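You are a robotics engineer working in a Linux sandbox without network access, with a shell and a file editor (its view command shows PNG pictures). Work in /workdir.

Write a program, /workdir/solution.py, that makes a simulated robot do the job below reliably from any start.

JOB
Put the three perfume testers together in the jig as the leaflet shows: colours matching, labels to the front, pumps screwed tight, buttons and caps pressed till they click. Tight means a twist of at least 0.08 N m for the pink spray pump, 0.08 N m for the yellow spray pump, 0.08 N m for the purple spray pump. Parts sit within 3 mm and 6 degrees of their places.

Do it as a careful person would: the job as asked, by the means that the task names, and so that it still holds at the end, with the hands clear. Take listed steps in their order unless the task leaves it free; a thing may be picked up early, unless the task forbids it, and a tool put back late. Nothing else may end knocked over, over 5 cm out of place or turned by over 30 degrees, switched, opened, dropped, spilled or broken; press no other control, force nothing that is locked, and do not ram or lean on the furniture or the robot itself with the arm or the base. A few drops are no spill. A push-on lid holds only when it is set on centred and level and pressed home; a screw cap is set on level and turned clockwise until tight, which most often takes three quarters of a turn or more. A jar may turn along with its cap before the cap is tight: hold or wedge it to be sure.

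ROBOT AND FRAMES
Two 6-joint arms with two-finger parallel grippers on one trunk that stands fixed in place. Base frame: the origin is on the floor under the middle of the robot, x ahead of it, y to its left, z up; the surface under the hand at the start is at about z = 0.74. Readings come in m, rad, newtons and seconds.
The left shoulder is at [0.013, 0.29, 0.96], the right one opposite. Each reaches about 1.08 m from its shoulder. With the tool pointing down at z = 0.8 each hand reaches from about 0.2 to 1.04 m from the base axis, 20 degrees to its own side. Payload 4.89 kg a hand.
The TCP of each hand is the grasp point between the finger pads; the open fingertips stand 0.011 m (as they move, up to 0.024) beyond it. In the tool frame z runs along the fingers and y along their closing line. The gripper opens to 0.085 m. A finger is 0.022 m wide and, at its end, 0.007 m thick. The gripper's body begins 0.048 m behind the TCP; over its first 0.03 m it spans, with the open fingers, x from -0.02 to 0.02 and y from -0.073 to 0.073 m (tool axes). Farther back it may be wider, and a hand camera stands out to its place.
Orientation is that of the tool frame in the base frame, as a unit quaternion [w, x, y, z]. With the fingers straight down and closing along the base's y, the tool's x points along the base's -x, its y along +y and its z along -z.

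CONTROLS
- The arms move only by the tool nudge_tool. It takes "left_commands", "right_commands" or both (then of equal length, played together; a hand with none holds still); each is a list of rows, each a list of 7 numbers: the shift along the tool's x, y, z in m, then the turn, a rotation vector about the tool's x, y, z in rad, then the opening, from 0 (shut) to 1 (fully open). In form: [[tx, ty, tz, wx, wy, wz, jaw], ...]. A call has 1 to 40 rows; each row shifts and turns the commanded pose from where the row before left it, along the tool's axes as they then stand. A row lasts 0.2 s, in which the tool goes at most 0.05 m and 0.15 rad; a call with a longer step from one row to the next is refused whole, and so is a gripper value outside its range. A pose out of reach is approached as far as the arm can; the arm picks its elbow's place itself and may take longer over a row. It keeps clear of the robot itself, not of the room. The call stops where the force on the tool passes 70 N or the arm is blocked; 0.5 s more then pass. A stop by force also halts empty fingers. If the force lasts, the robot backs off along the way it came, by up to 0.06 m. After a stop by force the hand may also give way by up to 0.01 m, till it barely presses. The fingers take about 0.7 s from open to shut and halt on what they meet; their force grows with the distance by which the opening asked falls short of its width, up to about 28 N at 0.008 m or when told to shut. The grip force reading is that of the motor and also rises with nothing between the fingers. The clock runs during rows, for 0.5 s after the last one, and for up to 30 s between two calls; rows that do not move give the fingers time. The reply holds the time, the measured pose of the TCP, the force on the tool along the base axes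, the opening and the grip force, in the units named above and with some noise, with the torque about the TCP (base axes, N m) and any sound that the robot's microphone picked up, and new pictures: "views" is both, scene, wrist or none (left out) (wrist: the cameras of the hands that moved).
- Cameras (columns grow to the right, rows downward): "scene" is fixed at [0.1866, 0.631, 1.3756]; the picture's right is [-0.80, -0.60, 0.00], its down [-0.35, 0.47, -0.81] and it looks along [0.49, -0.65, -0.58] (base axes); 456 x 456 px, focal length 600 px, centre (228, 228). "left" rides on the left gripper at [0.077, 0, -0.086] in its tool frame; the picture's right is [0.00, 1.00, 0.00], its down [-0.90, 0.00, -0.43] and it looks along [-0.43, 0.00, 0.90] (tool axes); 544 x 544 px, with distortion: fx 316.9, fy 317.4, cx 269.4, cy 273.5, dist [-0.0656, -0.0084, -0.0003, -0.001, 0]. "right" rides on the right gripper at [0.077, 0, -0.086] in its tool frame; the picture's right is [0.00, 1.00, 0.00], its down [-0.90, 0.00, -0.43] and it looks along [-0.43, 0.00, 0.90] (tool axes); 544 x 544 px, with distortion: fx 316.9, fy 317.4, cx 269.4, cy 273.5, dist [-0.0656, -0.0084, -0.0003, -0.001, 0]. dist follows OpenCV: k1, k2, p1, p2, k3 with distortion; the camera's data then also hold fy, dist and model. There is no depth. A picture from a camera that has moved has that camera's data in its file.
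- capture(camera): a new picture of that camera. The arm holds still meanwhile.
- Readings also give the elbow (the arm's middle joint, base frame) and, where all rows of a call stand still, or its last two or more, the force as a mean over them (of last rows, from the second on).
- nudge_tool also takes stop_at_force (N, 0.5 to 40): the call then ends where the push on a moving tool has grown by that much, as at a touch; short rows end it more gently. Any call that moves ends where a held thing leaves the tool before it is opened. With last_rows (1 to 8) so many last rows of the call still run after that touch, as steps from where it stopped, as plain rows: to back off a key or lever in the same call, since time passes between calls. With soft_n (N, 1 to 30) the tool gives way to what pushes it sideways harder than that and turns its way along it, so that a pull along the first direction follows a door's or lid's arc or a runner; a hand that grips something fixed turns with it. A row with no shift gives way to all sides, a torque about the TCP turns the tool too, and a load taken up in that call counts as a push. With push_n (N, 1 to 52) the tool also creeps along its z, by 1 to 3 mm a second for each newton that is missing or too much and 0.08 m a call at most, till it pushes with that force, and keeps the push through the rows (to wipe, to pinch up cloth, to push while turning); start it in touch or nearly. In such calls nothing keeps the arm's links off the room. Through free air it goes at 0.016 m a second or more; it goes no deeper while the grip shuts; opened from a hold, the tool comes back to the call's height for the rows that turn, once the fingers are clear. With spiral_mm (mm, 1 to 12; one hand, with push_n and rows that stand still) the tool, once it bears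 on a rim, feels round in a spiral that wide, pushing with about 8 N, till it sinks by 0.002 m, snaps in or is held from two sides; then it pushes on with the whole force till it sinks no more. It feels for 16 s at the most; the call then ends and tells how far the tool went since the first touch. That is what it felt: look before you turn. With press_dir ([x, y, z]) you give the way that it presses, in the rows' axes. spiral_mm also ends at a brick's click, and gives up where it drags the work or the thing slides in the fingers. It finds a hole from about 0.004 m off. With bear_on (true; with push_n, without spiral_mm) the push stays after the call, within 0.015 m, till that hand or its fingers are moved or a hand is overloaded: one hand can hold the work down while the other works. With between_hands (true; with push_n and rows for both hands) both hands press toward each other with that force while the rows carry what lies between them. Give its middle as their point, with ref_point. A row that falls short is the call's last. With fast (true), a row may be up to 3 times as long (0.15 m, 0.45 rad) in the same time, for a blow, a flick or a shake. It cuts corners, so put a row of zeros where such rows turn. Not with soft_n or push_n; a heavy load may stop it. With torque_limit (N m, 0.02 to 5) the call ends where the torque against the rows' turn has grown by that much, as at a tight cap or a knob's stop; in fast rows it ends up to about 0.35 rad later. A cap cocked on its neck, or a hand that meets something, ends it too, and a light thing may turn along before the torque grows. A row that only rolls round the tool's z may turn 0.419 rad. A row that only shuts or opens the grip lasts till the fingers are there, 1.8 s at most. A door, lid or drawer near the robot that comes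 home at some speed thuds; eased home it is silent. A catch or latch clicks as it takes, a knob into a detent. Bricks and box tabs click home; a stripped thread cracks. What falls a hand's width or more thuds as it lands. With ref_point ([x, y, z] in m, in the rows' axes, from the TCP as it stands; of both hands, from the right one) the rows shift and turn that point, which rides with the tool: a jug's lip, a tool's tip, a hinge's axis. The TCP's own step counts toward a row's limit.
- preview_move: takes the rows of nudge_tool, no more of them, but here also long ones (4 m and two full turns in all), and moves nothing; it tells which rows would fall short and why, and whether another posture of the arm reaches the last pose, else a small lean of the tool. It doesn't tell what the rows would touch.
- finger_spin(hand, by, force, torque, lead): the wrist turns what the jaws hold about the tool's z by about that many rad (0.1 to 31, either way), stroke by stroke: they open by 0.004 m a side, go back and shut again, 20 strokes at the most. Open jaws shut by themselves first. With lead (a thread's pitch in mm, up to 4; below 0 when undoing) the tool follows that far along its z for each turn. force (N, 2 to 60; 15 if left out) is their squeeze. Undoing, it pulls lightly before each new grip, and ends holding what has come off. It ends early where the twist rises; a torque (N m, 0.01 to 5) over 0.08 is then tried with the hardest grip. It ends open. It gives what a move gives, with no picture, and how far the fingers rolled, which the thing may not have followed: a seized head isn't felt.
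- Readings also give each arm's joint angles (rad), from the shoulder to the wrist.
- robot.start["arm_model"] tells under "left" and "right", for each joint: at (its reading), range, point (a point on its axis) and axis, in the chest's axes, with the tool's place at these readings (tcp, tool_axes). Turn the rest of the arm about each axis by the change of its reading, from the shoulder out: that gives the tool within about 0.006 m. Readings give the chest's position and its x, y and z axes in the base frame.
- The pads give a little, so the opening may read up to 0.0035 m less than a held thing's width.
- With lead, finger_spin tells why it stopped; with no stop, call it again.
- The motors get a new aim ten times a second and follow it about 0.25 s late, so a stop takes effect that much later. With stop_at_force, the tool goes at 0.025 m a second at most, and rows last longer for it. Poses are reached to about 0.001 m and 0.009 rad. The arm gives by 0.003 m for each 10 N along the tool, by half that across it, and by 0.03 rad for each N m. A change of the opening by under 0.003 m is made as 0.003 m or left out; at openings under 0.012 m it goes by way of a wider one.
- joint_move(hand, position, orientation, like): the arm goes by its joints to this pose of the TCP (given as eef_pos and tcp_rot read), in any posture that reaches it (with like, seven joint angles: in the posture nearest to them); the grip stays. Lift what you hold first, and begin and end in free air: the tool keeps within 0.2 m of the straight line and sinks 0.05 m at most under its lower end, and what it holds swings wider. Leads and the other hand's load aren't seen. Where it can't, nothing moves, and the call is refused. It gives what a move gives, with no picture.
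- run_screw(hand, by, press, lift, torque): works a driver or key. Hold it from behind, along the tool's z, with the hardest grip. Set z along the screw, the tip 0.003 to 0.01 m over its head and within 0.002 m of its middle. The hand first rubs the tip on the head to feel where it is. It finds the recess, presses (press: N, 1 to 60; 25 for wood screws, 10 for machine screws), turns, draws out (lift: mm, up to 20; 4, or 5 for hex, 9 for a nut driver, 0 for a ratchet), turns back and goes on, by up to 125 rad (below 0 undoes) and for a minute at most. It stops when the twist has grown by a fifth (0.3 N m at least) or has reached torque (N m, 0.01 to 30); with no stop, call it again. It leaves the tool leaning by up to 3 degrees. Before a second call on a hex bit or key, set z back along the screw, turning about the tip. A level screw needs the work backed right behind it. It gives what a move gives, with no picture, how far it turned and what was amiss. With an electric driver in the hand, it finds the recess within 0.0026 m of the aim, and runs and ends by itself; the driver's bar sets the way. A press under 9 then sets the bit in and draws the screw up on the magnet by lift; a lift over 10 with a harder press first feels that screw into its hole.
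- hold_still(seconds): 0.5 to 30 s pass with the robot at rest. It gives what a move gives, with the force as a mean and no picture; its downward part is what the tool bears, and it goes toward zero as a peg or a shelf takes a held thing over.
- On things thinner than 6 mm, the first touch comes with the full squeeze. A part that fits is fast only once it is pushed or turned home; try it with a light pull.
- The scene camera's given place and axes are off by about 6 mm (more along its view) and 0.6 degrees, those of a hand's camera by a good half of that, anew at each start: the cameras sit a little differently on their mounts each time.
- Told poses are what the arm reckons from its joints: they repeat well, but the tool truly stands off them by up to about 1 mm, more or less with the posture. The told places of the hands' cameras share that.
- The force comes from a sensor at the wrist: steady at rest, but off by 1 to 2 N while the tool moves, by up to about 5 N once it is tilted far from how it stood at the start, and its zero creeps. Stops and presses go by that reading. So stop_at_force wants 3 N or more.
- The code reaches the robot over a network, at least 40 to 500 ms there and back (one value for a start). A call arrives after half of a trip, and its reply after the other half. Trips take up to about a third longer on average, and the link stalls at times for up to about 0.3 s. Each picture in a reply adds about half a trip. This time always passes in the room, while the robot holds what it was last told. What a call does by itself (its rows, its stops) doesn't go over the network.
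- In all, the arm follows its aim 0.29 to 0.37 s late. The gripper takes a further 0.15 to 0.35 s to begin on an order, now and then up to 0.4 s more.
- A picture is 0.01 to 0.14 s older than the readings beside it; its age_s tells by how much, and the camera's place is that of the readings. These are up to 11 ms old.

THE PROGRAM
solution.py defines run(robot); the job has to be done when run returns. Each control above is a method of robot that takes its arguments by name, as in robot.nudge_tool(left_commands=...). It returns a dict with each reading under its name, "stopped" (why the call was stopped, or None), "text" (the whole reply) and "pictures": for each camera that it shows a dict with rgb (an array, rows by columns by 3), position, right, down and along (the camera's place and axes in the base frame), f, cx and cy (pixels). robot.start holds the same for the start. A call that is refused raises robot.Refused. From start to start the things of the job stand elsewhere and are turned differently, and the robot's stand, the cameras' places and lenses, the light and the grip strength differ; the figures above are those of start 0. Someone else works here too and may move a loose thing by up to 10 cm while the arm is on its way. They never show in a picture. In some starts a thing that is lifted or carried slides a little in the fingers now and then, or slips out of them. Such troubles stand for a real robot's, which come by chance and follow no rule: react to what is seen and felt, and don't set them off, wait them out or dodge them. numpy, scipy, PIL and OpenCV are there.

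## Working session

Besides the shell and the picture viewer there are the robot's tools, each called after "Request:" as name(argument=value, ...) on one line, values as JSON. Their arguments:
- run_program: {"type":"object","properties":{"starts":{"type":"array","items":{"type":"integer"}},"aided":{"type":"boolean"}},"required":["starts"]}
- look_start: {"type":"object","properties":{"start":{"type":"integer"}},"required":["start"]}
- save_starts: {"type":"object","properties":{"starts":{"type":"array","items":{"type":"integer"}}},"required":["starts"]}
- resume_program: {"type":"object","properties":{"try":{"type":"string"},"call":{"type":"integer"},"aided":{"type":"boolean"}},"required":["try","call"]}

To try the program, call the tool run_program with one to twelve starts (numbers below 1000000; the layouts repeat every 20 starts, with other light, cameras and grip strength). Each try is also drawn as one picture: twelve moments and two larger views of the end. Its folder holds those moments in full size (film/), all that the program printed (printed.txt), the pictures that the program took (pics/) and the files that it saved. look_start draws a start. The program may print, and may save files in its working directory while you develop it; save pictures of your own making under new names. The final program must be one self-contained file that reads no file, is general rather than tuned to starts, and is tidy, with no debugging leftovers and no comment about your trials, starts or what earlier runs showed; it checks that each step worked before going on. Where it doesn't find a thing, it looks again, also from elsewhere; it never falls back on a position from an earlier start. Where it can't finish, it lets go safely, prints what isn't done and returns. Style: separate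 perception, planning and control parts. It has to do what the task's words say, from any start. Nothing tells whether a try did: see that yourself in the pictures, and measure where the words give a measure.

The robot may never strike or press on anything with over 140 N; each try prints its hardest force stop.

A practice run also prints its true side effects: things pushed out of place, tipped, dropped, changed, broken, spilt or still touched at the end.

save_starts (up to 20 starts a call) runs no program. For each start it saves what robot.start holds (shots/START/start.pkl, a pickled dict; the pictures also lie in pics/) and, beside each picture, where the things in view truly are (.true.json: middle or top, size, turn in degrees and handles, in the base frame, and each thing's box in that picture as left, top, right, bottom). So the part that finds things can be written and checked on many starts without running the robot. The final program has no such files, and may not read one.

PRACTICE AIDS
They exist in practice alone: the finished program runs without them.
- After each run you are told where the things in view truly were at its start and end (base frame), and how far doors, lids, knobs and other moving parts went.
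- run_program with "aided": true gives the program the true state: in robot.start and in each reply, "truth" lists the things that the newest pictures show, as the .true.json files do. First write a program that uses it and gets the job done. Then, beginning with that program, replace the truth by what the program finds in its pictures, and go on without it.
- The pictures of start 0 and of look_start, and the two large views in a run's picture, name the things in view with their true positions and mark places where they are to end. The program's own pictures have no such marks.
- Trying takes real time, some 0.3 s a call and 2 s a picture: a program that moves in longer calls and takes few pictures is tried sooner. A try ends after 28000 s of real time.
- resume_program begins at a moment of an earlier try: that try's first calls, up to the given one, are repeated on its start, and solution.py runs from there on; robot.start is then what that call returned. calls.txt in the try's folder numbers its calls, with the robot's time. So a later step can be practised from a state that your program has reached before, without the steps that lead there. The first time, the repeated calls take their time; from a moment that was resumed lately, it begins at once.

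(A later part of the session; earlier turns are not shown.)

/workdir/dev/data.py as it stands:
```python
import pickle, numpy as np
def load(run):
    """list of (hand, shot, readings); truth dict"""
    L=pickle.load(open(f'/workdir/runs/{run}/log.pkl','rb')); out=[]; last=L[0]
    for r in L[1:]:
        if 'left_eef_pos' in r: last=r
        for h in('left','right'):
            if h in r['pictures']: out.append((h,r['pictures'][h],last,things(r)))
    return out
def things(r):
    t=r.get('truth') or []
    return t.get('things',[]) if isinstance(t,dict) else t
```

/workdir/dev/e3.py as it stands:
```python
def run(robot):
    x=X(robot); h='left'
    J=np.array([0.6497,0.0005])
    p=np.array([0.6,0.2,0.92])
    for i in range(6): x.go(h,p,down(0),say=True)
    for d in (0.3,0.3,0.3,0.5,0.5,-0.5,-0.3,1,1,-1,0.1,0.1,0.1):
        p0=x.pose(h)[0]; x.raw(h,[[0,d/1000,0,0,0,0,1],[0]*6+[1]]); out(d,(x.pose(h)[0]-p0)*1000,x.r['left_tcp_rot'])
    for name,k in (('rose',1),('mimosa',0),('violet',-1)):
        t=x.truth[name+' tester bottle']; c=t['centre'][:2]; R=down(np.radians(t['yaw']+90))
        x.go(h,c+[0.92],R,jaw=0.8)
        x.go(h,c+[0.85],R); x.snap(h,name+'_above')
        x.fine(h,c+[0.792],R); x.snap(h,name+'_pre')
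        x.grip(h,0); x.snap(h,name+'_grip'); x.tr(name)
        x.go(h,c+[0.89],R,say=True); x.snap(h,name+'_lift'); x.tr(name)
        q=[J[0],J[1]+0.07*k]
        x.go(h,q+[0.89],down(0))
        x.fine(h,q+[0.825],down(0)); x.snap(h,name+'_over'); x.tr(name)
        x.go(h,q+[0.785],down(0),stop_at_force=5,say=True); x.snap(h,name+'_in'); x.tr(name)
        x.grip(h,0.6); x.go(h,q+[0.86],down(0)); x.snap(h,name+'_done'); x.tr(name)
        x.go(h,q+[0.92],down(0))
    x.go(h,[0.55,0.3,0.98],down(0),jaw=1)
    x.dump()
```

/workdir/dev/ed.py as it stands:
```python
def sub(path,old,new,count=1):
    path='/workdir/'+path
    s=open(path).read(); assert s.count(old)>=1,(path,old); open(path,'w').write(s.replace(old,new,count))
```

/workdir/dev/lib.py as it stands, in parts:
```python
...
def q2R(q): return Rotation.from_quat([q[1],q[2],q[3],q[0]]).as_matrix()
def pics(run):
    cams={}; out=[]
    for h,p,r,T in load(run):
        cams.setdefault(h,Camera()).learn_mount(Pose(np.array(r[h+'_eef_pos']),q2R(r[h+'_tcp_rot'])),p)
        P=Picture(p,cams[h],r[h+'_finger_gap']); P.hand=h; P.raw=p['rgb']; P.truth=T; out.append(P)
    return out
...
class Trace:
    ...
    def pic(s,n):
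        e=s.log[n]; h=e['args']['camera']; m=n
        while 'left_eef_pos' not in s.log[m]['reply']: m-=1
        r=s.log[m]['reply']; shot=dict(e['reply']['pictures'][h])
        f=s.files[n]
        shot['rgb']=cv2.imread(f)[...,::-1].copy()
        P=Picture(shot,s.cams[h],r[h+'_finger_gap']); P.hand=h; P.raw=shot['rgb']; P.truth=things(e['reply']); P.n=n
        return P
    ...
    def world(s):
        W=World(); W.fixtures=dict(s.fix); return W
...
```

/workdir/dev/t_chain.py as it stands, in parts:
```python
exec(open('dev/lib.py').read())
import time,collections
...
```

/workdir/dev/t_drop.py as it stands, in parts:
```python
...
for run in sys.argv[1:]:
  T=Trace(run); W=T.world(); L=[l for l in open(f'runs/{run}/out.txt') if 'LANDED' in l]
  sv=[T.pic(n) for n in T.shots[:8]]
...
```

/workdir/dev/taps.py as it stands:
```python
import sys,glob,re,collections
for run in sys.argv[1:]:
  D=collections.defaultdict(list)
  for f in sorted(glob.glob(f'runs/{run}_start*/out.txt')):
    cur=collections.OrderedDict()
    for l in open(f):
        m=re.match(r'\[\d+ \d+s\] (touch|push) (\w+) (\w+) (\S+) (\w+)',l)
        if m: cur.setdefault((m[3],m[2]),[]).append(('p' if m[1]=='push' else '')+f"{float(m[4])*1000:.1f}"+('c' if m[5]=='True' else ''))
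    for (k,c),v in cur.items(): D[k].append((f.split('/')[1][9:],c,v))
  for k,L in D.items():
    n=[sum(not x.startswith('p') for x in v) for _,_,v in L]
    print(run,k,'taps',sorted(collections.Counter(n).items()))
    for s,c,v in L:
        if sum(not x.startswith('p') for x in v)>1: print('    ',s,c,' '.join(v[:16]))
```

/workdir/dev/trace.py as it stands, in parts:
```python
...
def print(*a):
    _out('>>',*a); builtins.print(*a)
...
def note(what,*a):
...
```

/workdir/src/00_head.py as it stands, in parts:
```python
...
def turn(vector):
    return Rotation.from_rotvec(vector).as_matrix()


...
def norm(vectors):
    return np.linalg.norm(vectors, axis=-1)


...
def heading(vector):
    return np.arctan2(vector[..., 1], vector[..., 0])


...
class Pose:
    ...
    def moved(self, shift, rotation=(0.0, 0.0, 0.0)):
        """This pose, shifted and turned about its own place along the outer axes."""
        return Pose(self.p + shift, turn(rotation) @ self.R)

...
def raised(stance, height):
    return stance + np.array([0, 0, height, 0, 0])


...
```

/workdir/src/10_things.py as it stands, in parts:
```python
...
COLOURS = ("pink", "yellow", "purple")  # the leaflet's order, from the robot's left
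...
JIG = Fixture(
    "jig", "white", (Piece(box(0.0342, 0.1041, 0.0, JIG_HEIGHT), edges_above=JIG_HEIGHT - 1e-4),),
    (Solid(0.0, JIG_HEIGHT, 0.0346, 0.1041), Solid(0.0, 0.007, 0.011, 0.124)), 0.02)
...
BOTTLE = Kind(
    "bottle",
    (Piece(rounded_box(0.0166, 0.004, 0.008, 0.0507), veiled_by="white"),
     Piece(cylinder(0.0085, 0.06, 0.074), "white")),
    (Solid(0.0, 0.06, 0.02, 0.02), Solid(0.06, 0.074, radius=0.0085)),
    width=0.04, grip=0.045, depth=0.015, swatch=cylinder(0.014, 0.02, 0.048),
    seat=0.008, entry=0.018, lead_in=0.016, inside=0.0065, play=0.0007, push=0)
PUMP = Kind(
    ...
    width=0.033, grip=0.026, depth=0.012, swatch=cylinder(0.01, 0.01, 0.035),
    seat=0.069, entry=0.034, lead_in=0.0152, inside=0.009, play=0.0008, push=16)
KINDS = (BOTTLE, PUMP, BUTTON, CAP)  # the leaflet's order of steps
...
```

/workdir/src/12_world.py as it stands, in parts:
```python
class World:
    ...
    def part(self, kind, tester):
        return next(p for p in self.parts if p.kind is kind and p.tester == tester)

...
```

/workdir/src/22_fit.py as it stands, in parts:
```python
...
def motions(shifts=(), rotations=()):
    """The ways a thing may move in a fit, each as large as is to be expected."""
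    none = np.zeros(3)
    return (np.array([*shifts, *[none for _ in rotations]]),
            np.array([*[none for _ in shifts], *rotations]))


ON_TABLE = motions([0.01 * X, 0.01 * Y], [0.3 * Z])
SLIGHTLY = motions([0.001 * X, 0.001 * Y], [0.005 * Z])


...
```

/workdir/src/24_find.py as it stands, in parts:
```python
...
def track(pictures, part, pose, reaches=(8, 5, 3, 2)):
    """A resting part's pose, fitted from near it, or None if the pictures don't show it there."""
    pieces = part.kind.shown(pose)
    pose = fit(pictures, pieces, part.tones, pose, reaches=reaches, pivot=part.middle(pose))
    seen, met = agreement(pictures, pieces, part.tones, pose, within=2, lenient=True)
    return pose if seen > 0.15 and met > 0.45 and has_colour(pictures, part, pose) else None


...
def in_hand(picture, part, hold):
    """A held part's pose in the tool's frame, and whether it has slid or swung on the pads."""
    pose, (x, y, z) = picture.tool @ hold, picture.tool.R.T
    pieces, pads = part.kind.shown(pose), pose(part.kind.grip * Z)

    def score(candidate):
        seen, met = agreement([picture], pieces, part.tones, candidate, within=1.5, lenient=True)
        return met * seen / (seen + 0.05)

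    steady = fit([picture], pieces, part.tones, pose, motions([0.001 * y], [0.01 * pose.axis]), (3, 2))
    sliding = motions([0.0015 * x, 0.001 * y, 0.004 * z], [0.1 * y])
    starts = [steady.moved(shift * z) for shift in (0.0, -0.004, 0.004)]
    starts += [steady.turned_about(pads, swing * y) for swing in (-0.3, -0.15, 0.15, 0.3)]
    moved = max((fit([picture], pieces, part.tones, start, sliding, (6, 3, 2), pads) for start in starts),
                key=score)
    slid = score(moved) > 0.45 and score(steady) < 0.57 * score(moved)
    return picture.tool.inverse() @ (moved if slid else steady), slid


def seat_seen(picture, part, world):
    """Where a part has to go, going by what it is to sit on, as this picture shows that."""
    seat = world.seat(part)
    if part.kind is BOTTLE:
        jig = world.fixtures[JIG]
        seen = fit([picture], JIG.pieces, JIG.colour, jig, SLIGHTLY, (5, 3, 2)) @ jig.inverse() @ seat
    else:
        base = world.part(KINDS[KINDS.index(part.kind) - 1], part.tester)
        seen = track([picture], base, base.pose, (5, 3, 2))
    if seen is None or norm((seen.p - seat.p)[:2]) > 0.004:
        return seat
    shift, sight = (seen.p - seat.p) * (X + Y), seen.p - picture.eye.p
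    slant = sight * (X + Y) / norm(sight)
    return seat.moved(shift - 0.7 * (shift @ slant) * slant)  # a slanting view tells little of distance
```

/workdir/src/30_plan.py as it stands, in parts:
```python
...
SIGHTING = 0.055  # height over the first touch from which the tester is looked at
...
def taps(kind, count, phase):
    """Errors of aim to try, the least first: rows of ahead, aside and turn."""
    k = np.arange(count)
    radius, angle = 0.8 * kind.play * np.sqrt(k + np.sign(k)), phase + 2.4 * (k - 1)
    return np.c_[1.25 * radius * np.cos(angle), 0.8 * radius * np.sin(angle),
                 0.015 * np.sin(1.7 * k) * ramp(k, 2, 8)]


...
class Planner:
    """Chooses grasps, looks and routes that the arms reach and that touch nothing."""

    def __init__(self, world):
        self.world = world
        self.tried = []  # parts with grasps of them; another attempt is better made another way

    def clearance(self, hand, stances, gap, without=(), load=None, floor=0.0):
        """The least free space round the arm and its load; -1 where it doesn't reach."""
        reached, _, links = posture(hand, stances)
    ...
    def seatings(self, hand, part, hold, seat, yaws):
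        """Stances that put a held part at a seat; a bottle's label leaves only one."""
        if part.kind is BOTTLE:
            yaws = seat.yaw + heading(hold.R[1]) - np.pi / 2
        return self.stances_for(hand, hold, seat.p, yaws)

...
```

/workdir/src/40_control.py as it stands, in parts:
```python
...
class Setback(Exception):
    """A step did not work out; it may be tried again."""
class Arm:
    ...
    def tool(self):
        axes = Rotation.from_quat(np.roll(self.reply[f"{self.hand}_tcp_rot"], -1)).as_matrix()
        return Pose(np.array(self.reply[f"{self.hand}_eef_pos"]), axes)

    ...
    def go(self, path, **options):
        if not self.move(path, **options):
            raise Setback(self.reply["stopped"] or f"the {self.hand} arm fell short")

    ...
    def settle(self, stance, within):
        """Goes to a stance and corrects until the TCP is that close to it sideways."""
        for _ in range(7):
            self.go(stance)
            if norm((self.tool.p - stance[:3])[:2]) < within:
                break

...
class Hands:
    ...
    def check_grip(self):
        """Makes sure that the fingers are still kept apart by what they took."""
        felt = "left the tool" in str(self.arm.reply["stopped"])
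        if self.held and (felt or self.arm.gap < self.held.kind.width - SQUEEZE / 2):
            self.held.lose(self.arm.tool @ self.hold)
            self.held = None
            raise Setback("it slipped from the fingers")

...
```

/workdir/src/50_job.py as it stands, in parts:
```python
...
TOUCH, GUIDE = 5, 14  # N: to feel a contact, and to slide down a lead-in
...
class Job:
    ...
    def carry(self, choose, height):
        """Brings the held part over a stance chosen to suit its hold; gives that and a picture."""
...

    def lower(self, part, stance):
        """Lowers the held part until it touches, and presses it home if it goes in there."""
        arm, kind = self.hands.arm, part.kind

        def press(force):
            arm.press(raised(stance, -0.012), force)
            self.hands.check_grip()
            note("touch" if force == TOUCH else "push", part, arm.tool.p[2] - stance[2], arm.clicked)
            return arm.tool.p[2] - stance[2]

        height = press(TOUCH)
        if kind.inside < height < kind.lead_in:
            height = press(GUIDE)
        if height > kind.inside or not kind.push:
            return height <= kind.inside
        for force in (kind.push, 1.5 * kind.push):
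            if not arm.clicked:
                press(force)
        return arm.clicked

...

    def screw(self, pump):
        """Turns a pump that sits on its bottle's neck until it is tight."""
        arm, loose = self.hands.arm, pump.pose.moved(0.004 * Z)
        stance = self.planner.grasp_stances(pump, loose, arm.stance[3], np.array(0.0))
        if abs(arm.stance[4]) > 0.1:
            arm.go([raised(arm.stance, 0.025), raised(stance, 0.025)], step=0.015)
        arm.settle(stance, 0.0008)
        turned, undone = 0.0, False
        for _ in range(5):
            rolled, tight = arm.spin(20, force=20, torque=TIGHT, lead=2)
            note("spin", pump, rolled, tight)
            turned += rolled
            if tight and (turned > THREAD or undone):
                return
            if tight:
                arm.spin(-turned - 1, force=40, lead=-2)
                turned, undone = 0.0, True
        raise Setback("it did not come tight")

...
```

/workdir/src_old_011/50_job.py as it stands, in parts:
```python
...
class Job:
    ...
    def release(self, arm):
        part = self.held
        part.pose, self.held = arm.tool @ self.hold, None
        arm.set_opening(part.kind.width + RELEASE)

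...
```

```bash
cd /workdir && cat > dev/t_aim.py <<'E'
exec(open('dev/lib.py').read())
import re
NAME={'pink':'rose','yellow':'mimosa','purple':'violet'}
rows=[]
for run in sorted(os.path.basename(d) for pre in sys.argv[2:] for d in glob.glob(f'runs/{pre}_start*')):
    try: T=Trace(run)
    except Exception as e: continue
    J=T.fix[JIG]; true=np.round(J.p/0.05)*0.05
    L=open(f'runs/{run}/out.txt').read().split('\n'); seen=set()
    for i,l in enumerate(L):
        m=re.match(r'\[(\d+) \d+s\] sight (\w+) (\w+) \[(.*)\]',l)
        if not m or m[3]!=sys.argv[1] or (m[2]) in seen: continue
        seen.add(m[2]); n=int(m[1]); sh=np.array(m[4].split(),float)
        m2=[re.match(r'\[(\d+) \d+s\] touch \w+ \w+ (\S+)',k) for k in L[i+1:i+4]]; m2=[k for k in m2 if k]
        if not m2: continue
        nt=int(m2[0][1]); hgt=float(m2[0][2])
        h=T.log[n]['args']['camera']; TT=things(T.log[n]['reply'])
        nm=(NAME[m[2]]+' tester bottle') if m[3]=='bottle' else m[2]+' tester cap'
        t=[t for t in TT if t['name']==nm]
        if not t: continue
        c=np.array(t[0]['centre']); k=n
        while 'left_eef_pos' not in T.log[k]['reply']: k-=1
        p0=np.array(T.log[k]['reply'][h+'_eef_pos']); p1=np.array(T.log[nt-1]['reply'][h+'_eef_pos']); p2=np.array(T.log[nt]['reply'][h+'_eef_pos'])
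        R=q2R(T.log[nt]['reply'][h+'_tcp_rot'])
        seat=true+[0,(1-COLOURS.index(m[2]))*0.07,0]
        if m[3]=='cap':
            b=[t for t in TT if t['name']==NAME[m[2]]+' tester bottle']
            if not b: continue
            seat=np.array(b[0]['centre'])
        e1=(c+p1-p0-seat)[:2]*1000; e2=(c+p2-p0-seat)[:2]*1000
        yaw=heading(R[:,1])-np.pi/2; Rz=turn(yaw*Z)[:2,:2]
        rows.append((*(e1@Rz),*((e1-sh[:2]*1000)@Rz),*(e2@Rz),hgt*1000))
        print(run,m[2][:4],h[0],'yaw',round(np.degrees(yaw)),'pitch',round(np.degrees(np.arctan2(R[2,0],-R[2,2]))),'tilt',t[0]['tilt'],'err(ahead,aside)',(e1@Rz).round(1),'at touch',(e2@Rz).round(1),'nosight',((e1-sh[:2]*1000)@Rz).round(1),'h',round(hgt*1000,1),'<<<' if hgt>0.008 else '')
r=np.array(rows); print(len(r),'rms with',np.sqrt((r[:,:2]**2).mean(0)),'mean',r[:,:2].mean(0),'without',np.sqrt((r[:,2:4]**2).mean(0)),r[:,2:4].mean(0),'touch',np.sqrt((r[:,4:6]**2).mean(0)))
E
python3 dev/t_aim.py bottle 012 014
```

```text
012_start0 pink l yaw 0 pitch 0 tilt 0 err(ahead,aside) [-0.2  0.1] at touch [0. 0.] nosight [-0.1 -0.2] h -0.1 
012_start0 yell l yaw -90 pitch 0 tilt 0 err(ahead,aside) [-0.7 -0.3] at touch [-0.7 -0.1] nosight [-0.5 -0.2] h -0.2 
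012_start0 purp l yaw 90 pitch 0 tilt 0 err(ahead,aside) [-0.3  0.4] at touch [-0.7 -0.2] nosight [-0.4  0.1] h -0.1 
012_start1 pink l yaw 0 pitch 0 tilt 0 err(ahead,aside) [0.5 0.2] at touch [0.6 0. ] nosight [ 0.3 -0.7] h 0.4 
012_start1 yell l yaw -270 pitch 0 tilt 0 err(ahead,aside) [ 0.8 -0.8] at touch [ 0.4 -0.2] nosight [ 0.5 -0.6] h 0.3 
012_start1 purp l yaw -90 pitch 0 tilt 0 err(ahead,aside) [-0.5 -0.8] at touch [ 0.4 -0.4] nosight [-0.1 -1.4] h 12.9 <<<
012_start13 pink l yaw -90 pitch 0 tilt 0 err(ahead,aside) [-1.2 -0.9] at touch [-0.8  0. ] nosight [-1.3 -0.6] h -0.1 
012_start13 yell l yaw -90 pitch 0 tilt 0 err(ahead,aside) [-2.  -0.9] at touch [-1.4 -0.4] nosight [-1.3 -0.7] h 14.2 <<<
012_start13 purp l yaw -270 pitch 0 tilt 0 err(ahead,aside) [1.4 0.2] at touch [0.9 0.4] nosight [ 0.5 -0. ] h -0.3 
012_start14 pink l yaw -90 pitch 0 tilt 0 err(ahead,aside) [ 0.9 -1.1] at touch [ 0.  -1.1] nosight [ 0.2 -0.8] h 0.0 
012_start14 yell l yaw -90 pitch 0 tilt 0 err(ahead,aside) [-0.1 -0.6] at touch [-0.  -0.6] nosight [-0.2 -0.6] h -0.0 
012_start14 purp l yaw -269 pitch 0 tilt 1 err(ahead,aside) [1.1 1. ] at touch [0.4 0.7] nosight [1.  0.7] h 0.2 
012_start15 pink l yaw 0 pitch 0 tilt 0 err(ahead,aside) [0.5 0.6] at touch [-0.1  0.7] nosight [ 0.4 -0.1] h -0.2 
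012_start15 yell l yaw -90 pitch 0 tilt 0 err(ahead,aside) [ 0.1 -1.8] at touch [-0.3 -1. ] nosight [ 0.  -1.8] h -0.2 
012_start15 purp l yaw -89 pitch 0 tilt 0 err(ahead,aside) [ 0.1 -0.8] at touch [0.3 0.5] nosight [ 0.2 -0.8] h -0.1 
012_start16 pink l yaw -89 pitch 0 tilt 0 err(ahead,aside) [ 0.2 -0. ] at touch [0.9 0.5] nosight [-0.5  0. ] h -0.1 
012_start16 yell l yaw -90 pitch 0 tilt 0 err(ahead,aside) [-0.9  0.1] at touch [-0.5  0.1] nosight [-0.9  0.1] h 0.1 
012_start16 purp l yaw 90 pitch 0 tilt 0 err(ahead,aside) [ 0.1 -1.1] at touch [ 0.  -0.9] nosight [ 0.2 -1.1] h 13.2 <<<
012_start17 pink l yaw 90 pitch 0 tilt 0 err(ahead,aside) [-0.  -0.5] at touch [ 0.3 -0.5] nosight [-0.3 -0.1] h -0.1 
012_start17 yell l yaw -91 pitch 0 tilt 0 err(ahead,aside) [-1.2 -0.5] at touch [-0.6 -0.4] nosight [-0.7 -0.3] h 0.0 
012_start17 purp l yaw -90 pitch 0 tilt 0 err(ahead,aside) [-0.2 -0.1] at touch [-0.3  0.6] nosight [-0. -0.] h -0.2 
012_start18 pink l yaw -90 pitch 0 tilt 0 err(ahead,aside) [0.8 0.8] at touch [0.6 0.5] nosight [0.4 0.8] h 13.5 <<<
012_start18 yell l yaw 90 pitch 0 tilt 0 err(ahead,aside) [-0.3 -0.7] at touch [-0.2 -0.4] nosight [ 0.  -0.7] h 13.0 <<<
012_start18 purp l yaw -91 pitch 0 tilt 0 err(ahead,aside) [-1.  1.] at touch [-0.9  0.5] nosight [-1.2  1.1] h 0.0 
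012_start2 pink l yaw -90 pitch -13 tilt 0 err(ahead,aside) [-0.8  0.2] at touch [-0.1  0.4] nosight [-0.8 -0.1] h -0.5 
012_start2 yell l yaw -90 pitch 0 tilt 0 err(ahead,aside) [-0.1  0.2] at touch [-0.1  0.5] nosight [-0.7 -0.1] h 0.2 
012_start2 purp r yaw -270 pitch 0 tilt 0 err(ahead,aside) [-0.2  0.1] at touch [ 0.3 -0.4] nosight [-0.9 -0.7] h -1.0 
012_start4 pink l yaw 0 pitch 0 tilt 0 err(ahead,aside) [-0.9  0.6] at touch [-0.3  0.2] nosight [-1.4  0.1] h -0.2 
012_start4 yell l yaw -90 pitch -25 tilt 0 err(ahead,aside) [-1.   0.8] at touch [-1.  1.] nosight [-1.   0.1] h 0.3 
012_start4 purp r yaw -89 pitch 0 tilt 0 err(ahead,aside) [ 1.  -0.3] at touch [ 0.5 -0.7] nosight [1.2 0.4] h -0.0 
012_start5 pink l yaw -90 pitch 0 tilt 0 err(ahead,aside) [ 0.4 -0.7] at touch [-0.3 -0.5] nosight [-0.2 -0.1] h -0.2 
012_start5 yell l yaw -90 pitch -12 tilt 0 err(ahead,aside) [-1.  -0.3] at touch [-0.6 -0.6] nosight [-0.3  0.3] h 0.1 
012_start5 purp l yaw -90 pitch 0 tilt 0 err(ahead,aside) [ 0.2 -1.1] at touch [-0.  -0.4] nosight [ 0.3 -0.3] h -0.1 
014_start21 pink l yaw -1 pitch 0 tilt 0 err(ahead,aside) [0.3 0.7] at touch [0.6 0.5] nosight [0.3 0.5] h 0.4 
014_start21 yell l yaw -270 pitch 0 tilt 0 err(ahead,aside) [ 0.6 -0.5] at touch [ 0.4 -0.8] nosight [ 0.9 -0.2] h -0.2 
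014_start21 purp l yaw -90 pitch 0 tilt 0 err(ahead,aside) [-1.   0.3] at touch [-0.8 -0.1] nosight [-1.   0.4] h -0.4 
014_start22 pink l yaw -90 pitch -13 tilt 0 err(ahead,aside) [-1.1  0.4] at touch [-1.   1.2] nosight [-1.1 -0.2] h -0.2 
014_start22 yell l yaw -270 pitch 0 tilt 0 err(ahead,aside) [-0.8 -1. ] at touch [-0.9 -0.3] nosight [-0.3 -0.8] h 0.6 
014_start22 purp l yaw -270 pitch 0 tilt 0 err(ahead,aside) [0.1 0.1] at touch [-0.2 -0.3] nosight [0.2 0.6] h -0.7 
014_start23 pink l yaw -90 pitch 0 tilt 1 err(ahead,aside) [ 0.3 -1.5] at touch [ 0.5 -0.3] nosight [ 0.2 -1. ] h -0.7 
014_start23 yell r yaw -269 pitch 0 tilt 1 err(ahead,aside) [0.2 0.5] at touch [0.2 0.3] nosight [0.4 1.4] h -0.3 
014_start23 purp l yaw -91 pitch 0 tilt 0 err(ahead,aside) [ 1.  -0.8] at touch [ 0.7 -0.3] nosight [ 1.2 -0.5] h -0.2 
014_start24 pink l yaw -90 pitch 0 tilt 0 err(ahead,aside) [1.2 0.2] at touch [0.5 0. ] nosight [0.3 0.3] h -0.1 
014_start24 yell l yaw -90 pitch -25 tilt 0 err(ahead,aside) [-0.2  0.6] at touch [0.7 0.1] nosight [-0.2  0.3] h 0.2 
014_start24 purp r yaw -89 pitch 0 tilt 0 err(ahead,aside) [1.2 0.3] at touch [0.1 0.4] nosight [1.  0.7] h -0.4 
014_start25 pink l yaw -91 pitch 0 tilt 0 err(ahead,aside) [ 2.1 -0.7] at touch [ 2.3 -0.1] nosight [ 1.3 -0.4] h 16.0 <<<
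014_start26 pink l yaw -1 pitch 0 tilt 0 err(ahead,aside) [-0.2  1.1] at touch [-0.4  0.7] nosight [-0.2  0.6] h 0.1 
014_start26 yell l yaw -90 pitch 0 tilt 0 err(ahead,aside) [-1.2 -0.5] at touch [-0.8 -0.2] nosight [-0.9 -0.2] h 0.0 
014_start26 purp r yaw -90 pitch 0 tilt 1 err(ahead,aside) [ 0.1 -0.8] at touch [ 0.4 -0.6] nosight [ 0.3 -1.2] h 0.1 
014_start27 pink l yaw 90 pitch 0 tilt 0 err(ahead,aside) [0.4 0.1] at touch [ 0.1 -0.1] nosight [ 0.  -0.2] h 0.0 
014_start27 yell l yaw -90 pitch 0 tilt 0 err(ahead,aside) [-0.4 -0.3] at touch [-0.4 -0. ] nosight [-0.   0.1] h -0.1 
014_start27 purp r yaw -90 pitch 0 tilt 1 err(ahead,aside) [-0.2  1.2] at touch [-1.   0.8] nosight [-0.5  1.4] h 0.3 
014_start28 pink l yaw -90 pitch 0 tilt 0 err(ahead,aside) [ 1.3 -1.1] at touch [ 1.  -1.5] nosight [ 1.4 -0.5] h 13.5 <<<
014_start28 yell l yaw -270 pitch 0 tilt 0 err(ahead,aside) [0.9 1. ] at touch [0.3 0.5] nosight [0.9 0.4] h 0.2 
014_start28 purp l yaw -269 pitch 0 tilt 0 err(ahead,aside) [1.5 1.2] at touch [0.6 0.1] nosight [1.  0.8] h 0.2 
55 rms with [0.8392 0.7405] mean [ 0.0295 -0.1205] without [0.7178 0.6597] [-0.0427 -0.1113] touch [0.6543 0.5519]
```

```bash
cd /workdir && python3 dev/t_aim.py cap 012 014
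```

```text
012_start0 pink l yaw -15 pitch 0 tilt 0 err(ahead,aside) [-0.1  0.1] at touch [0.6 0.3] nosight [-0.2 -0.1] h 1.1 
012_start0 yell l yaw 0 pitch -45 tilt 0 err(ahead,aside) [-1.6  0.1] at touch [-1.2  0.4] nosight [-0.9 -0.4] h 15.7 <<<
012_start0 purp l yaw 0 pitch -45 tilt 0 err(ahead,aside) [-1.8  0.5] at touch [-1.2  0.7] nosight [-1.1 -0.3] h 2.1 
012_start1 pink l yaw -15 pitch 0 tilt 1 err(ahead,aside) [-0.4 -0.4] at touch [-0.4 -0.6] nosight [-0.7 -1.1] h 1.0 
012_start1 yell l yaw 0 pitch -45 tilt 0 err(ahead,aside) [-0.7 -0.2] at touch [-1.   0.4] nosight [-0.5 -1.3] h 2.6 
012_start1 purp l yaw 0 pitch -54 tilt 2 err(ahead,aside) [-2.4  1.1] at touch [-2.2  0.7] nosight [-2.2  0.3] h 17.6 <<<
012_start14 pink l yaw -15 pitch -47 tilt 2 err(ahead,aside) [-2.6 -0.4] at touch [-2.1 -0.2] nosight [-1.6  0.1] h 13.3 <<<
012_start14 yell l yaw 0 pitch -46 tilt 1 err(ahead,aside) [-3.1  1.4] at touch [-2.5  0.8] nosight [-2.2  1.4] h 16.0 <<<
012_start14 purp l yaw -30 pitch 0 tilt 0 err(ahead,aside) [-0.1 -0.3] at touch [-0.1  0. ] nosight [0.1 0. ] h 0.9 
012_start16 pink l yaw -15 pitch -1 tilt 0 err(ahead,aside) [-0.2 -0.1] at touch [-0.2 -0.3] nosight [-0.5  0.3] h 1.5 
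012_start17 pink l yaw -15 pitch 0 tilt 0 err(ahead,aside) [-0.6 -0.3] at touch [-0.3 -0.4] nosight [-0.8 -0.6] h 1.2 
012_start17 yell l yaw 0 pitch -50 tilt 0 err(ahead,aside) [-0.4  0.3] at touch [-0.5  0.3] nosight [0.1 0.4] h 1.1 
012_start17 purp l yaw -30 pitch 0 tilt 0 err(ahead,aside) [-1.   0.5] at touch [-1.1  0.2] nosight [-1.   0.3] h 1.2 
012_start18 pink l yaw -15 pitch 0 tilt 0 err(ahead,aside) [0.9 0.2] at touch [0.7 0.4] nosight [0.5 0.7] h 1.4 
012_start18 yell l yaw -30 pitch 0 tilt 0 err(ahead,aside) [-0.2  1.2] at touch [-0.5  0.6] nosight [-0.1  1.3] h 1.4 
012_start18 purp l yaw -30 pitch 0 tilt 0 err(ahead,aside) [-0.2  0.8] at touch [0.5 0.5] nosight [-0.8  0.9] h 14.3 <<<
012_start2 pink l yaw -15 pitch 0 tilt 0 err(ahead,aside) [ 0.5 -0.1] at touch [ 0.9 -0.1] nosight [0.  0.2] h 1.1 
012_start2 yell l yaw -30 pitch 0 tilt 0 err(ahead,aside) [0.5 0.6] at touch [0.6 0.3] nosight [0.  0.8] h 1.1 
012_start2 purp l yaw -30 pitch 0 tilt 0 err(ahead,aside) [0.5 0.4] at touch [0.6 0.4] nosight [-0.2  0.8] h 1.3 
012_start4 pink l yaw -15 pitch 0 tilt 0 err(ahead,aside) [ 0.2 -0. ] at touch [0.5 0.3] nosight [-0.4 -0.2] h 1.2 
012_start4 yell l yaw -15 pitch 0 tilt 0 err(ahead,aside) [-0.1  1.1] at touch [0.5 1. ] nosight [-1.   0.6] h 0.9 
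012_start4 purp l yaw -30 pitch 0 tilt 1 err(ahead,aside) [-0.9  0. ] at touch [-0.7 -0.4] nosight [-1.4 -0.5] h 1.1 
012_start5 pink l yaw -15 pitch 0 tilt 0 err(ahead,aside) [0.2 0.1] at touch [0.4 0.3] nosight [0.5 0.3] h 1.2 
012_start5 yell l yaw 0 pitch -46 tilt 1 err(ahead,aside) [-2.1  0.5] at touch [-3.   0.5] nosight [-1.3  0.4] h 16.2 <<<
012_start5 purp l yaw 0 pitch -45 tilt 1 err(ahead,aside) [-3.3  0.1] at touch [-2.8  0.1] nosight [-2.2  0.1] h 16.1 <<<
014_start21 pink l yaw -15 pitch 0 tilt 0 err(ahead,aside) [-0.1  0.2] at touch [0.2 0.4] nosight [-0.4  0.4] h 0.8 
014_start21 yell l yaw 0 pitch -45 tilt 0 err(ahead,aside) [-0.2  0.6] at touch [0.2 1.2] nosight [0.2 0.6] h 0.8 
014_start21 purp l yaw 0 pitch -56 tilt 0 err(ahead,aside) [0.5 1. ] at touch [0.4 0.5] nosight [1.2 0.6] h 0.7 
014_start22 pink l yaw -15 pitch 0 tilt 0 err(ahead,aside) [ 0.1 -0.8] at touch [-0.2 -0.5] nosight [-0.4 -0.8] h 0.6 
014_start22 yell l yaw -30 pitch 0 tilt 0 err(ahead,aside) [-0.1 -0.5] at touch [ 0.4 -0.6] nosight [-0.3 -1. ] h 0.6 
014_start22 purp l yaw -30 pitch 0 tilt 0 err(ahead,aside) [ 0.4 -0.1] at touch [ 0.8 -0.1] nosight [-0.4 -0.5] h 0.9 
014_start23 pink l yaw -15 pitch -45 tilt 0 err(ahead,aside) [-0.8 -0.9] at touch [-0.2 -0.6] nosight [ 0.1 -1. ] h 0.5 
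014_start23 yell l yaw 0 pitch -45 tilt 1 err(ahead,aside) [-0.9 -0.1] at touch [-0.8 -0.2] nosight [-0.2 -0.6] h 14.2 <<<
014_start23 purp l yaw 0 pitch -56 tilt 1 err(ahead,aside) [-0.9 -0.5] at touch [-0.6 -0.5] nosight [-0.1 -0.8] h 0.8 
014_start24 pink l yaw -15 pitch 0 tilt 0 err(ahead,aside) [ 0.7 -0.5] at touch [0.9 0. ] nosight [ 0.1 -0.9] h 14.7 <<<
014_start24 yell l yaw -15 pitch 0 tilt 0 err(ahead,aside) [-0.3  1.1] at touch [0.1 0.7] nosight [-0.8  0.7] h 1.1 
014_start24 purp l yaw -30 pitch 0 tilt 0 err(ahead,aside) [0.4 0.7] at touch [0.8 0.7] nosight [-0.1  0.1] h 14.2 <<<
014_start26 pink l yaw -30 pitch 0 tilt 0 err(ahead,aside) [-0.4  0.5] at touch [-0.6  1. ] nosight [-0.4  0.5] h 0.9 
014_start26 yell l yaw 0 pitch -45 tilt 0 err(ahead,aside) [-0.7  1.3] at touch [-0.1  0.9] nosight [0.2 1. ] h 1.0 
014_start26 purp r yaw 15 pitch -45 tilt 1 err(ahead,aside) [-0.7  0.2] at touch [-0.2  0.3] nosight [-1.4  0.4] h 13.1 <<<
014_start27 pink l yaw -15 pitch -45 tilt 0 err(ahead,aside) [0.4 0.9] at touch [0.1 0.9] nosight [0.5 0.2] h 15.3 <<<
014_start27 yell l yaw 0 pitch -45 tilt 0 err(ahead,aside) [-0.3 -1. ] at touch [-0.3 -0.7] nosight [-0.1 -1.7] h 16.9 <<<
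014_start27 purp l yaw -30 pitch 0 tilt 0 err(ahead,aside) [1.4 0.1] at touch [ 0.6 -0. ] nosight [ 1.1 -0.2] h 1.2 
014_start28 pink l yaw -15 pitch 0 tilt 0 err(ahead,aside) [ 0.2 -0.3] at touch [ 0.5 -0.4] nosight [ 0.6 -0.3] h 0.8 
014_start28 yell l yaw 0 pitch -49 tilt 1 err(ahead,aside) [-1.2 -1. ] at touch [-0.2 -0.6] nosight [-0.1 -1.3] h 13.6 <<<
014_start28 purp l yaw -30 pitch 0 tilt 0 err(ahead,aside) [0.2 0.3] at touch [0.1 0.4] nosight [ 0.6 -0.2] h 1.0 
46 rms with [1.1054 0.6408] mean [-0.4655  0.1853] without [0.8731 0.7165] [-0.3876 -0.004 ] touch [1.0116 0.536 ]
```

```bash
cd /workdir && cat >> dev/t_aim.py <<'E'
for k,nm in enumerate(('ahead','aside')):
    sh=r[:,k]-r[:,2+k]; ok=abs(r[:,2+k])<1.55
    print(nm,'best share',-(sh*r[:,2+k])[ok].sum()/(sh*sh)[ok].sum(),'rms shift',sh.std())
E
python3 dev/t_aim.py bottle 012 014 | tail -3;  python3 dev/t_aim.py cap 012 014 | tail -3; python3 dev/t_aim.py cap 014 | tail -3; python3 dev/taps.py 012
cat > /tmp/a.py <<'E'
exec(open('dev/lib.py').read())
A=[];B=[]
for run in sorted(glob.glob('runs/014_*')):
    T=Trace(os.path.basename(run))
    for n,e in T.log.items():
        if e['args'].get('stop_at_force')==5 and T.log[n-1]['call']=='nudge_tool' and 'stop_at_force' not in T.log[n-1]['args']:
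            h='left' if 'left_commands' in e['args'] else 'right'
            R=q2R(T.log[n-1]['reply'][h+'_tcp_rot']); R2=q2R(e['reply'][h+'_tcp_rot'])
            if R[2,2]<-0.99: A.append(R[:2,2]); B.append(np.r_[R2[:2,2],(np.array(e['reply'][h+'_eef_pos'])-T.log[n-1]['reply'][h+'_eef_pos'])[:2]])
print(np.std(A,0),np.abs(A).max(0),np.std(B,0),np.abs(B).max(0))
E
python3 /tmp/a.py
```

```text
55 rms with [0.8392 0.7405] mean [ 0.0295 -0.1205] without [0.7178 0.6597] [-0.0427 -0.1113] touch [0.6543 0.5519]
ahead best share -0.13855409888501638 rms shift 0.3778167518536479
aside best share 0.18244183242392323 rms shift 0.4218484783539965
46 rms with [1.1054 0.6408] mean [-0.4655  0.1853] without [0.8731 0.7165] [-0.3876 -0.004 ] touch [1.0116 0.536 ]
ahead best share 0.2931085453190518 rms shift 0.5773730100085411
aside best share 0.6859458226431326 rms shift 0.3746886061448057
21 rms with [0.6275 0.7011] mean [-0.1061  0.0542] without [0.5888 0.7628] [-0.0056 -0.2253] touch [0.4682 0.6078]
ahead best share 0.43424833428718007 rms shift 0.5891273024545876
aside best share 0.5011180288023981 rms shift 0.2645070394802455
012 bottle taps [(1, 28), (2, 2), (4, 1), (5, 1), (48, 1)]
     1 purple 12.9 0.2
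     13 yellow 14.2 14.2 14.6 15.4 13.2 15.6 13.5 15.3 14.2 14.7 15.1 12.4 14.7 15.9 14.6 16.3
     16 purple 13.2 12.4 13.9 13.3 -0.2
     18 pink 13.5 13.8 14.0 6.3
     18 yellow 13.0 -0.1
012 pump taps [(1, 33)]
012 button taps [(1, 30), (3, 1), (141, 1)]
     0 purple 1.2 p1.2 p0.3 -1.4 p-1.4 p-1.6 -2.5 p-3.4 p-5.0c
     15 yellow 7.5 7.3 7.5 7.4 7.2 7.4 7.3 7.2 7.1 7.7 7.3 7.2 7.4 7.2 7.2 7.6
012 cap taps [(1, 18), (2, 3), (6, 1), (17, 3)]
     0 yellow 15.7 2.5 p1.3c
     1 purple 17.6 16.3 18.0 16.2 17.9 17.5 18.0 17.8 14.9 18.0 18.0 15.3 17.7 15.9 17.6 17.8
     14 pink 13.3 0.1 p-1.0c
     14 yellow 16.0 15.8 15.9 15.9 16.0 15.7 15.9 16.2 15.8 15.8 15.9 12.5 15.9 15.9 15.5 16.0
     18 purple 14.3 14.8 16.3 14.6 15.0 1.3 p0.1c
     5 yellow 16.2 0.0 p-1.4c
     5 purple 16.1 14.4 16.1 16.2 16.3 16.2 16.4 16.0 14.4 16.0 16.1 12.9 15.9 16.2 16.1 16.3
[0.0117 0.0071] [0.1008 0.0559] [0.0117 0.0069 0.0004 0.0004] [0.1008 0.0559 0.0014 0.0016]
```

```bash
cd /workdir && cp -r src src_old_014 && cat dev/ed.py && cat > /tmp/e.py <<'E'
import sys; sys.path.insert(0,'dev')
from ed import sub
# --- insertion
sub('src/10_things.py',"lead_in=0.016,","lead_in=0.0143,")
sub('src/10_things.py',"lead_in=0.0152,","lead_in=0.0145,")
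sub('src/22_fit.py',"SLIGHTLY = motions([0.001 * X, 0.001 * Y], [0.005 * Z])\n","")
s=open('src/24_find.py').read(); i=s.index('def seat_seen')
s=s[:i]+'''def seat_seen(picture, part, world):
    """Where a part has to go: between where the jig puts it and where its base is seen."""
    seat = world.seat(part)
    if part.kind is BOTTLE:
        return seat
    base = world.part(KINDS[KINDS.index(part.kind) - 1], part.tester)
    seen = track([picture], base, base.pose, (5, 3, 2))
    if seen is None or norm((seen.p - seat.p)[:2]) > 0.004:
        return seat
    return seat.moved((seen.p - seat.p) * (X + Y) / 2)


'''
open('src/24_find.py','w').write(s)
sub('src/24_find.py',"for swing in (-0.3, -0.15, 0.15, 0.3)]","for swing in 0.15 * np.r_[-4:0, 1:5]]")
s=open('src/50_job.py').read(); i=s.index('    def lower(self'); j=s.index('    def screw(self')
s=s[:i]+'''    def lower(self, stance, force):
        """Lowers the held part until it meets a force; gives its height over the stance."""
        arm = self.hands.arm
        arm.press(raised(stance, -0.012), force)
        self.hands.check_grip()
        note("touch" if force == TOUCH else "push", self.hands.held, arm.tool.p[2] - stance[2], arm.clicked)
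        return arm.tool.p[2] - stance[2]

    def click(self, stance):
        """Presses the held part home, if it is of a kind that clicks; False if it didn't."""
        arm, push = self.hands.arm, self.hands.held.kind.push
        for force in (push, 1.5 * push):
            if push and not arm.clicked:
                self.lower(stance, force)
        return arm.clicked or not push

    def feel_in(self, seat, errors):
        """Taps the held part on its seat with some errors of aim in turn; True if it goes in."""
        hands, arm, kind = self.hands, self.hands.arm, self.hands.held.kind
        yaw = arm.stance[3]
        for number, (ahead, aside, twist) in enumerate(errors):
            aim = seat.moved(turn(yaw * Z) @ (ahead, aside, 0.0), twist * Z)
            stance = self.planner.seatings(arm.hand, hands.held, hands.hold, aim, yaw)[0]
            if number == 0:
                arm.settle(raised(stance, kind.entry + 0.005), 0.0005)
            else:
                clear = max(arm.stance[2] - stance[2], kind.lead_in + 0.002, kind.inside) + 0.004
                arm.go([raised(arm.stance, stance[2] + clear - arm.stance[2]), raised(stance, clear)])
            height = self.lower(stance, TOUCH)
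            if height <= kind.inside:
                return self.click(stance)
            if height < kind.lead_in:  # if this push fails, it may have swung the part
                return self.lower(stance, GUIDE) <= kind.inside and self.click(stance)
        return False

    def insert(self, part):
        """Puts the held part on its tester, with a look at both before each round of taps."""
        self.hands.arm.clicked = False
        for phase, count in enumerate((5, 5, 9, 14, 28)):
            _, picture = self.carry(self.planner.fitting, part.kind.entry + SIGHTING)
            seat = seat_seen(picture, part, self.world)
            note("sight", part, seat.p - self.world.seat(part).p)
            if self.feel_in(seat, taps(part.kind, count, phase)):
                return self.hands.release(seat)
        raise Setback("it would not go in")

'''+s[j:]
open('src/50_job.py','w').write(s)
E
python3 /tmp/e.py; grep -n "button" runs/012_start0/out.txt | grep -i "purple" | cut -c1-170
```

```text
def sub(path,old,new,count=1):
    path='/workdir/'+path
    s=open(path).read(); assert s.count(old)>=1,(path,old); open(path,'w').write(s.replace(old,new,count))
14:[47 88s]    button of the purple tester [ 0.514 -0.271  0.74 ] err [0.5 0.1 0. ] tilt 0/0
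109:[219 480s] grasp purple button right [ 0.5135 -0.2709  0.7665 -0.0081  0.    ] 0.035 True
110:[221 484s] hover purple button err [ 0.2 -0.4  0. ] tilt 0/0
111:[223 485s] hover purple button err [ 0.4 -0.3  0. ] tilt 0/0
112:[227 490s] last purple button err [ 0.4 -0.4  0. ] tilt 0/0
113:[229 491s] shut purple button [[-0.3 -0.1 26.8] 0.0 err [ 0.6  0.  -0.1] tilt 0/0]
114:[231 493s] held purple button [[-0.3 -0.4 26.8] 0.0 err [-0.   0.4 -0.3] tilt 0/0] False
115:[233 497s] held purple button [[ 0.1 -0.5 26.2] 8.3 err [-0.2  0.1  1.2] tilt 9/0] True
116:[235 498s] held purple button [[ 0.1 -0.6 26.2] 8.3 err [-0.4 -0.   0.9] tilt 0/8] False
117:[235 498s] sight purple button [0.0005 0.0002 0.    ]
118:[237 501s] touch purple button 0.0012 False
119:[238 502s] push purple button 0.0012 False
120:[239 503s] push purple button 0.0003 False
121:[241 506s] touch purple button -0.0014 False
122:[242 507s] push purple button -0.0014 False
123:[243 508s] push purple button -0.0016 False
124:[245 511s] touch purple button -0.0025 False
125:[246 512s] push purple button -0.0034 False
126:[247 513s] push purple button -0.005 True
127:[250 516s] done purple button err [0.3 0.2 0. ] tilt 0/0
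```

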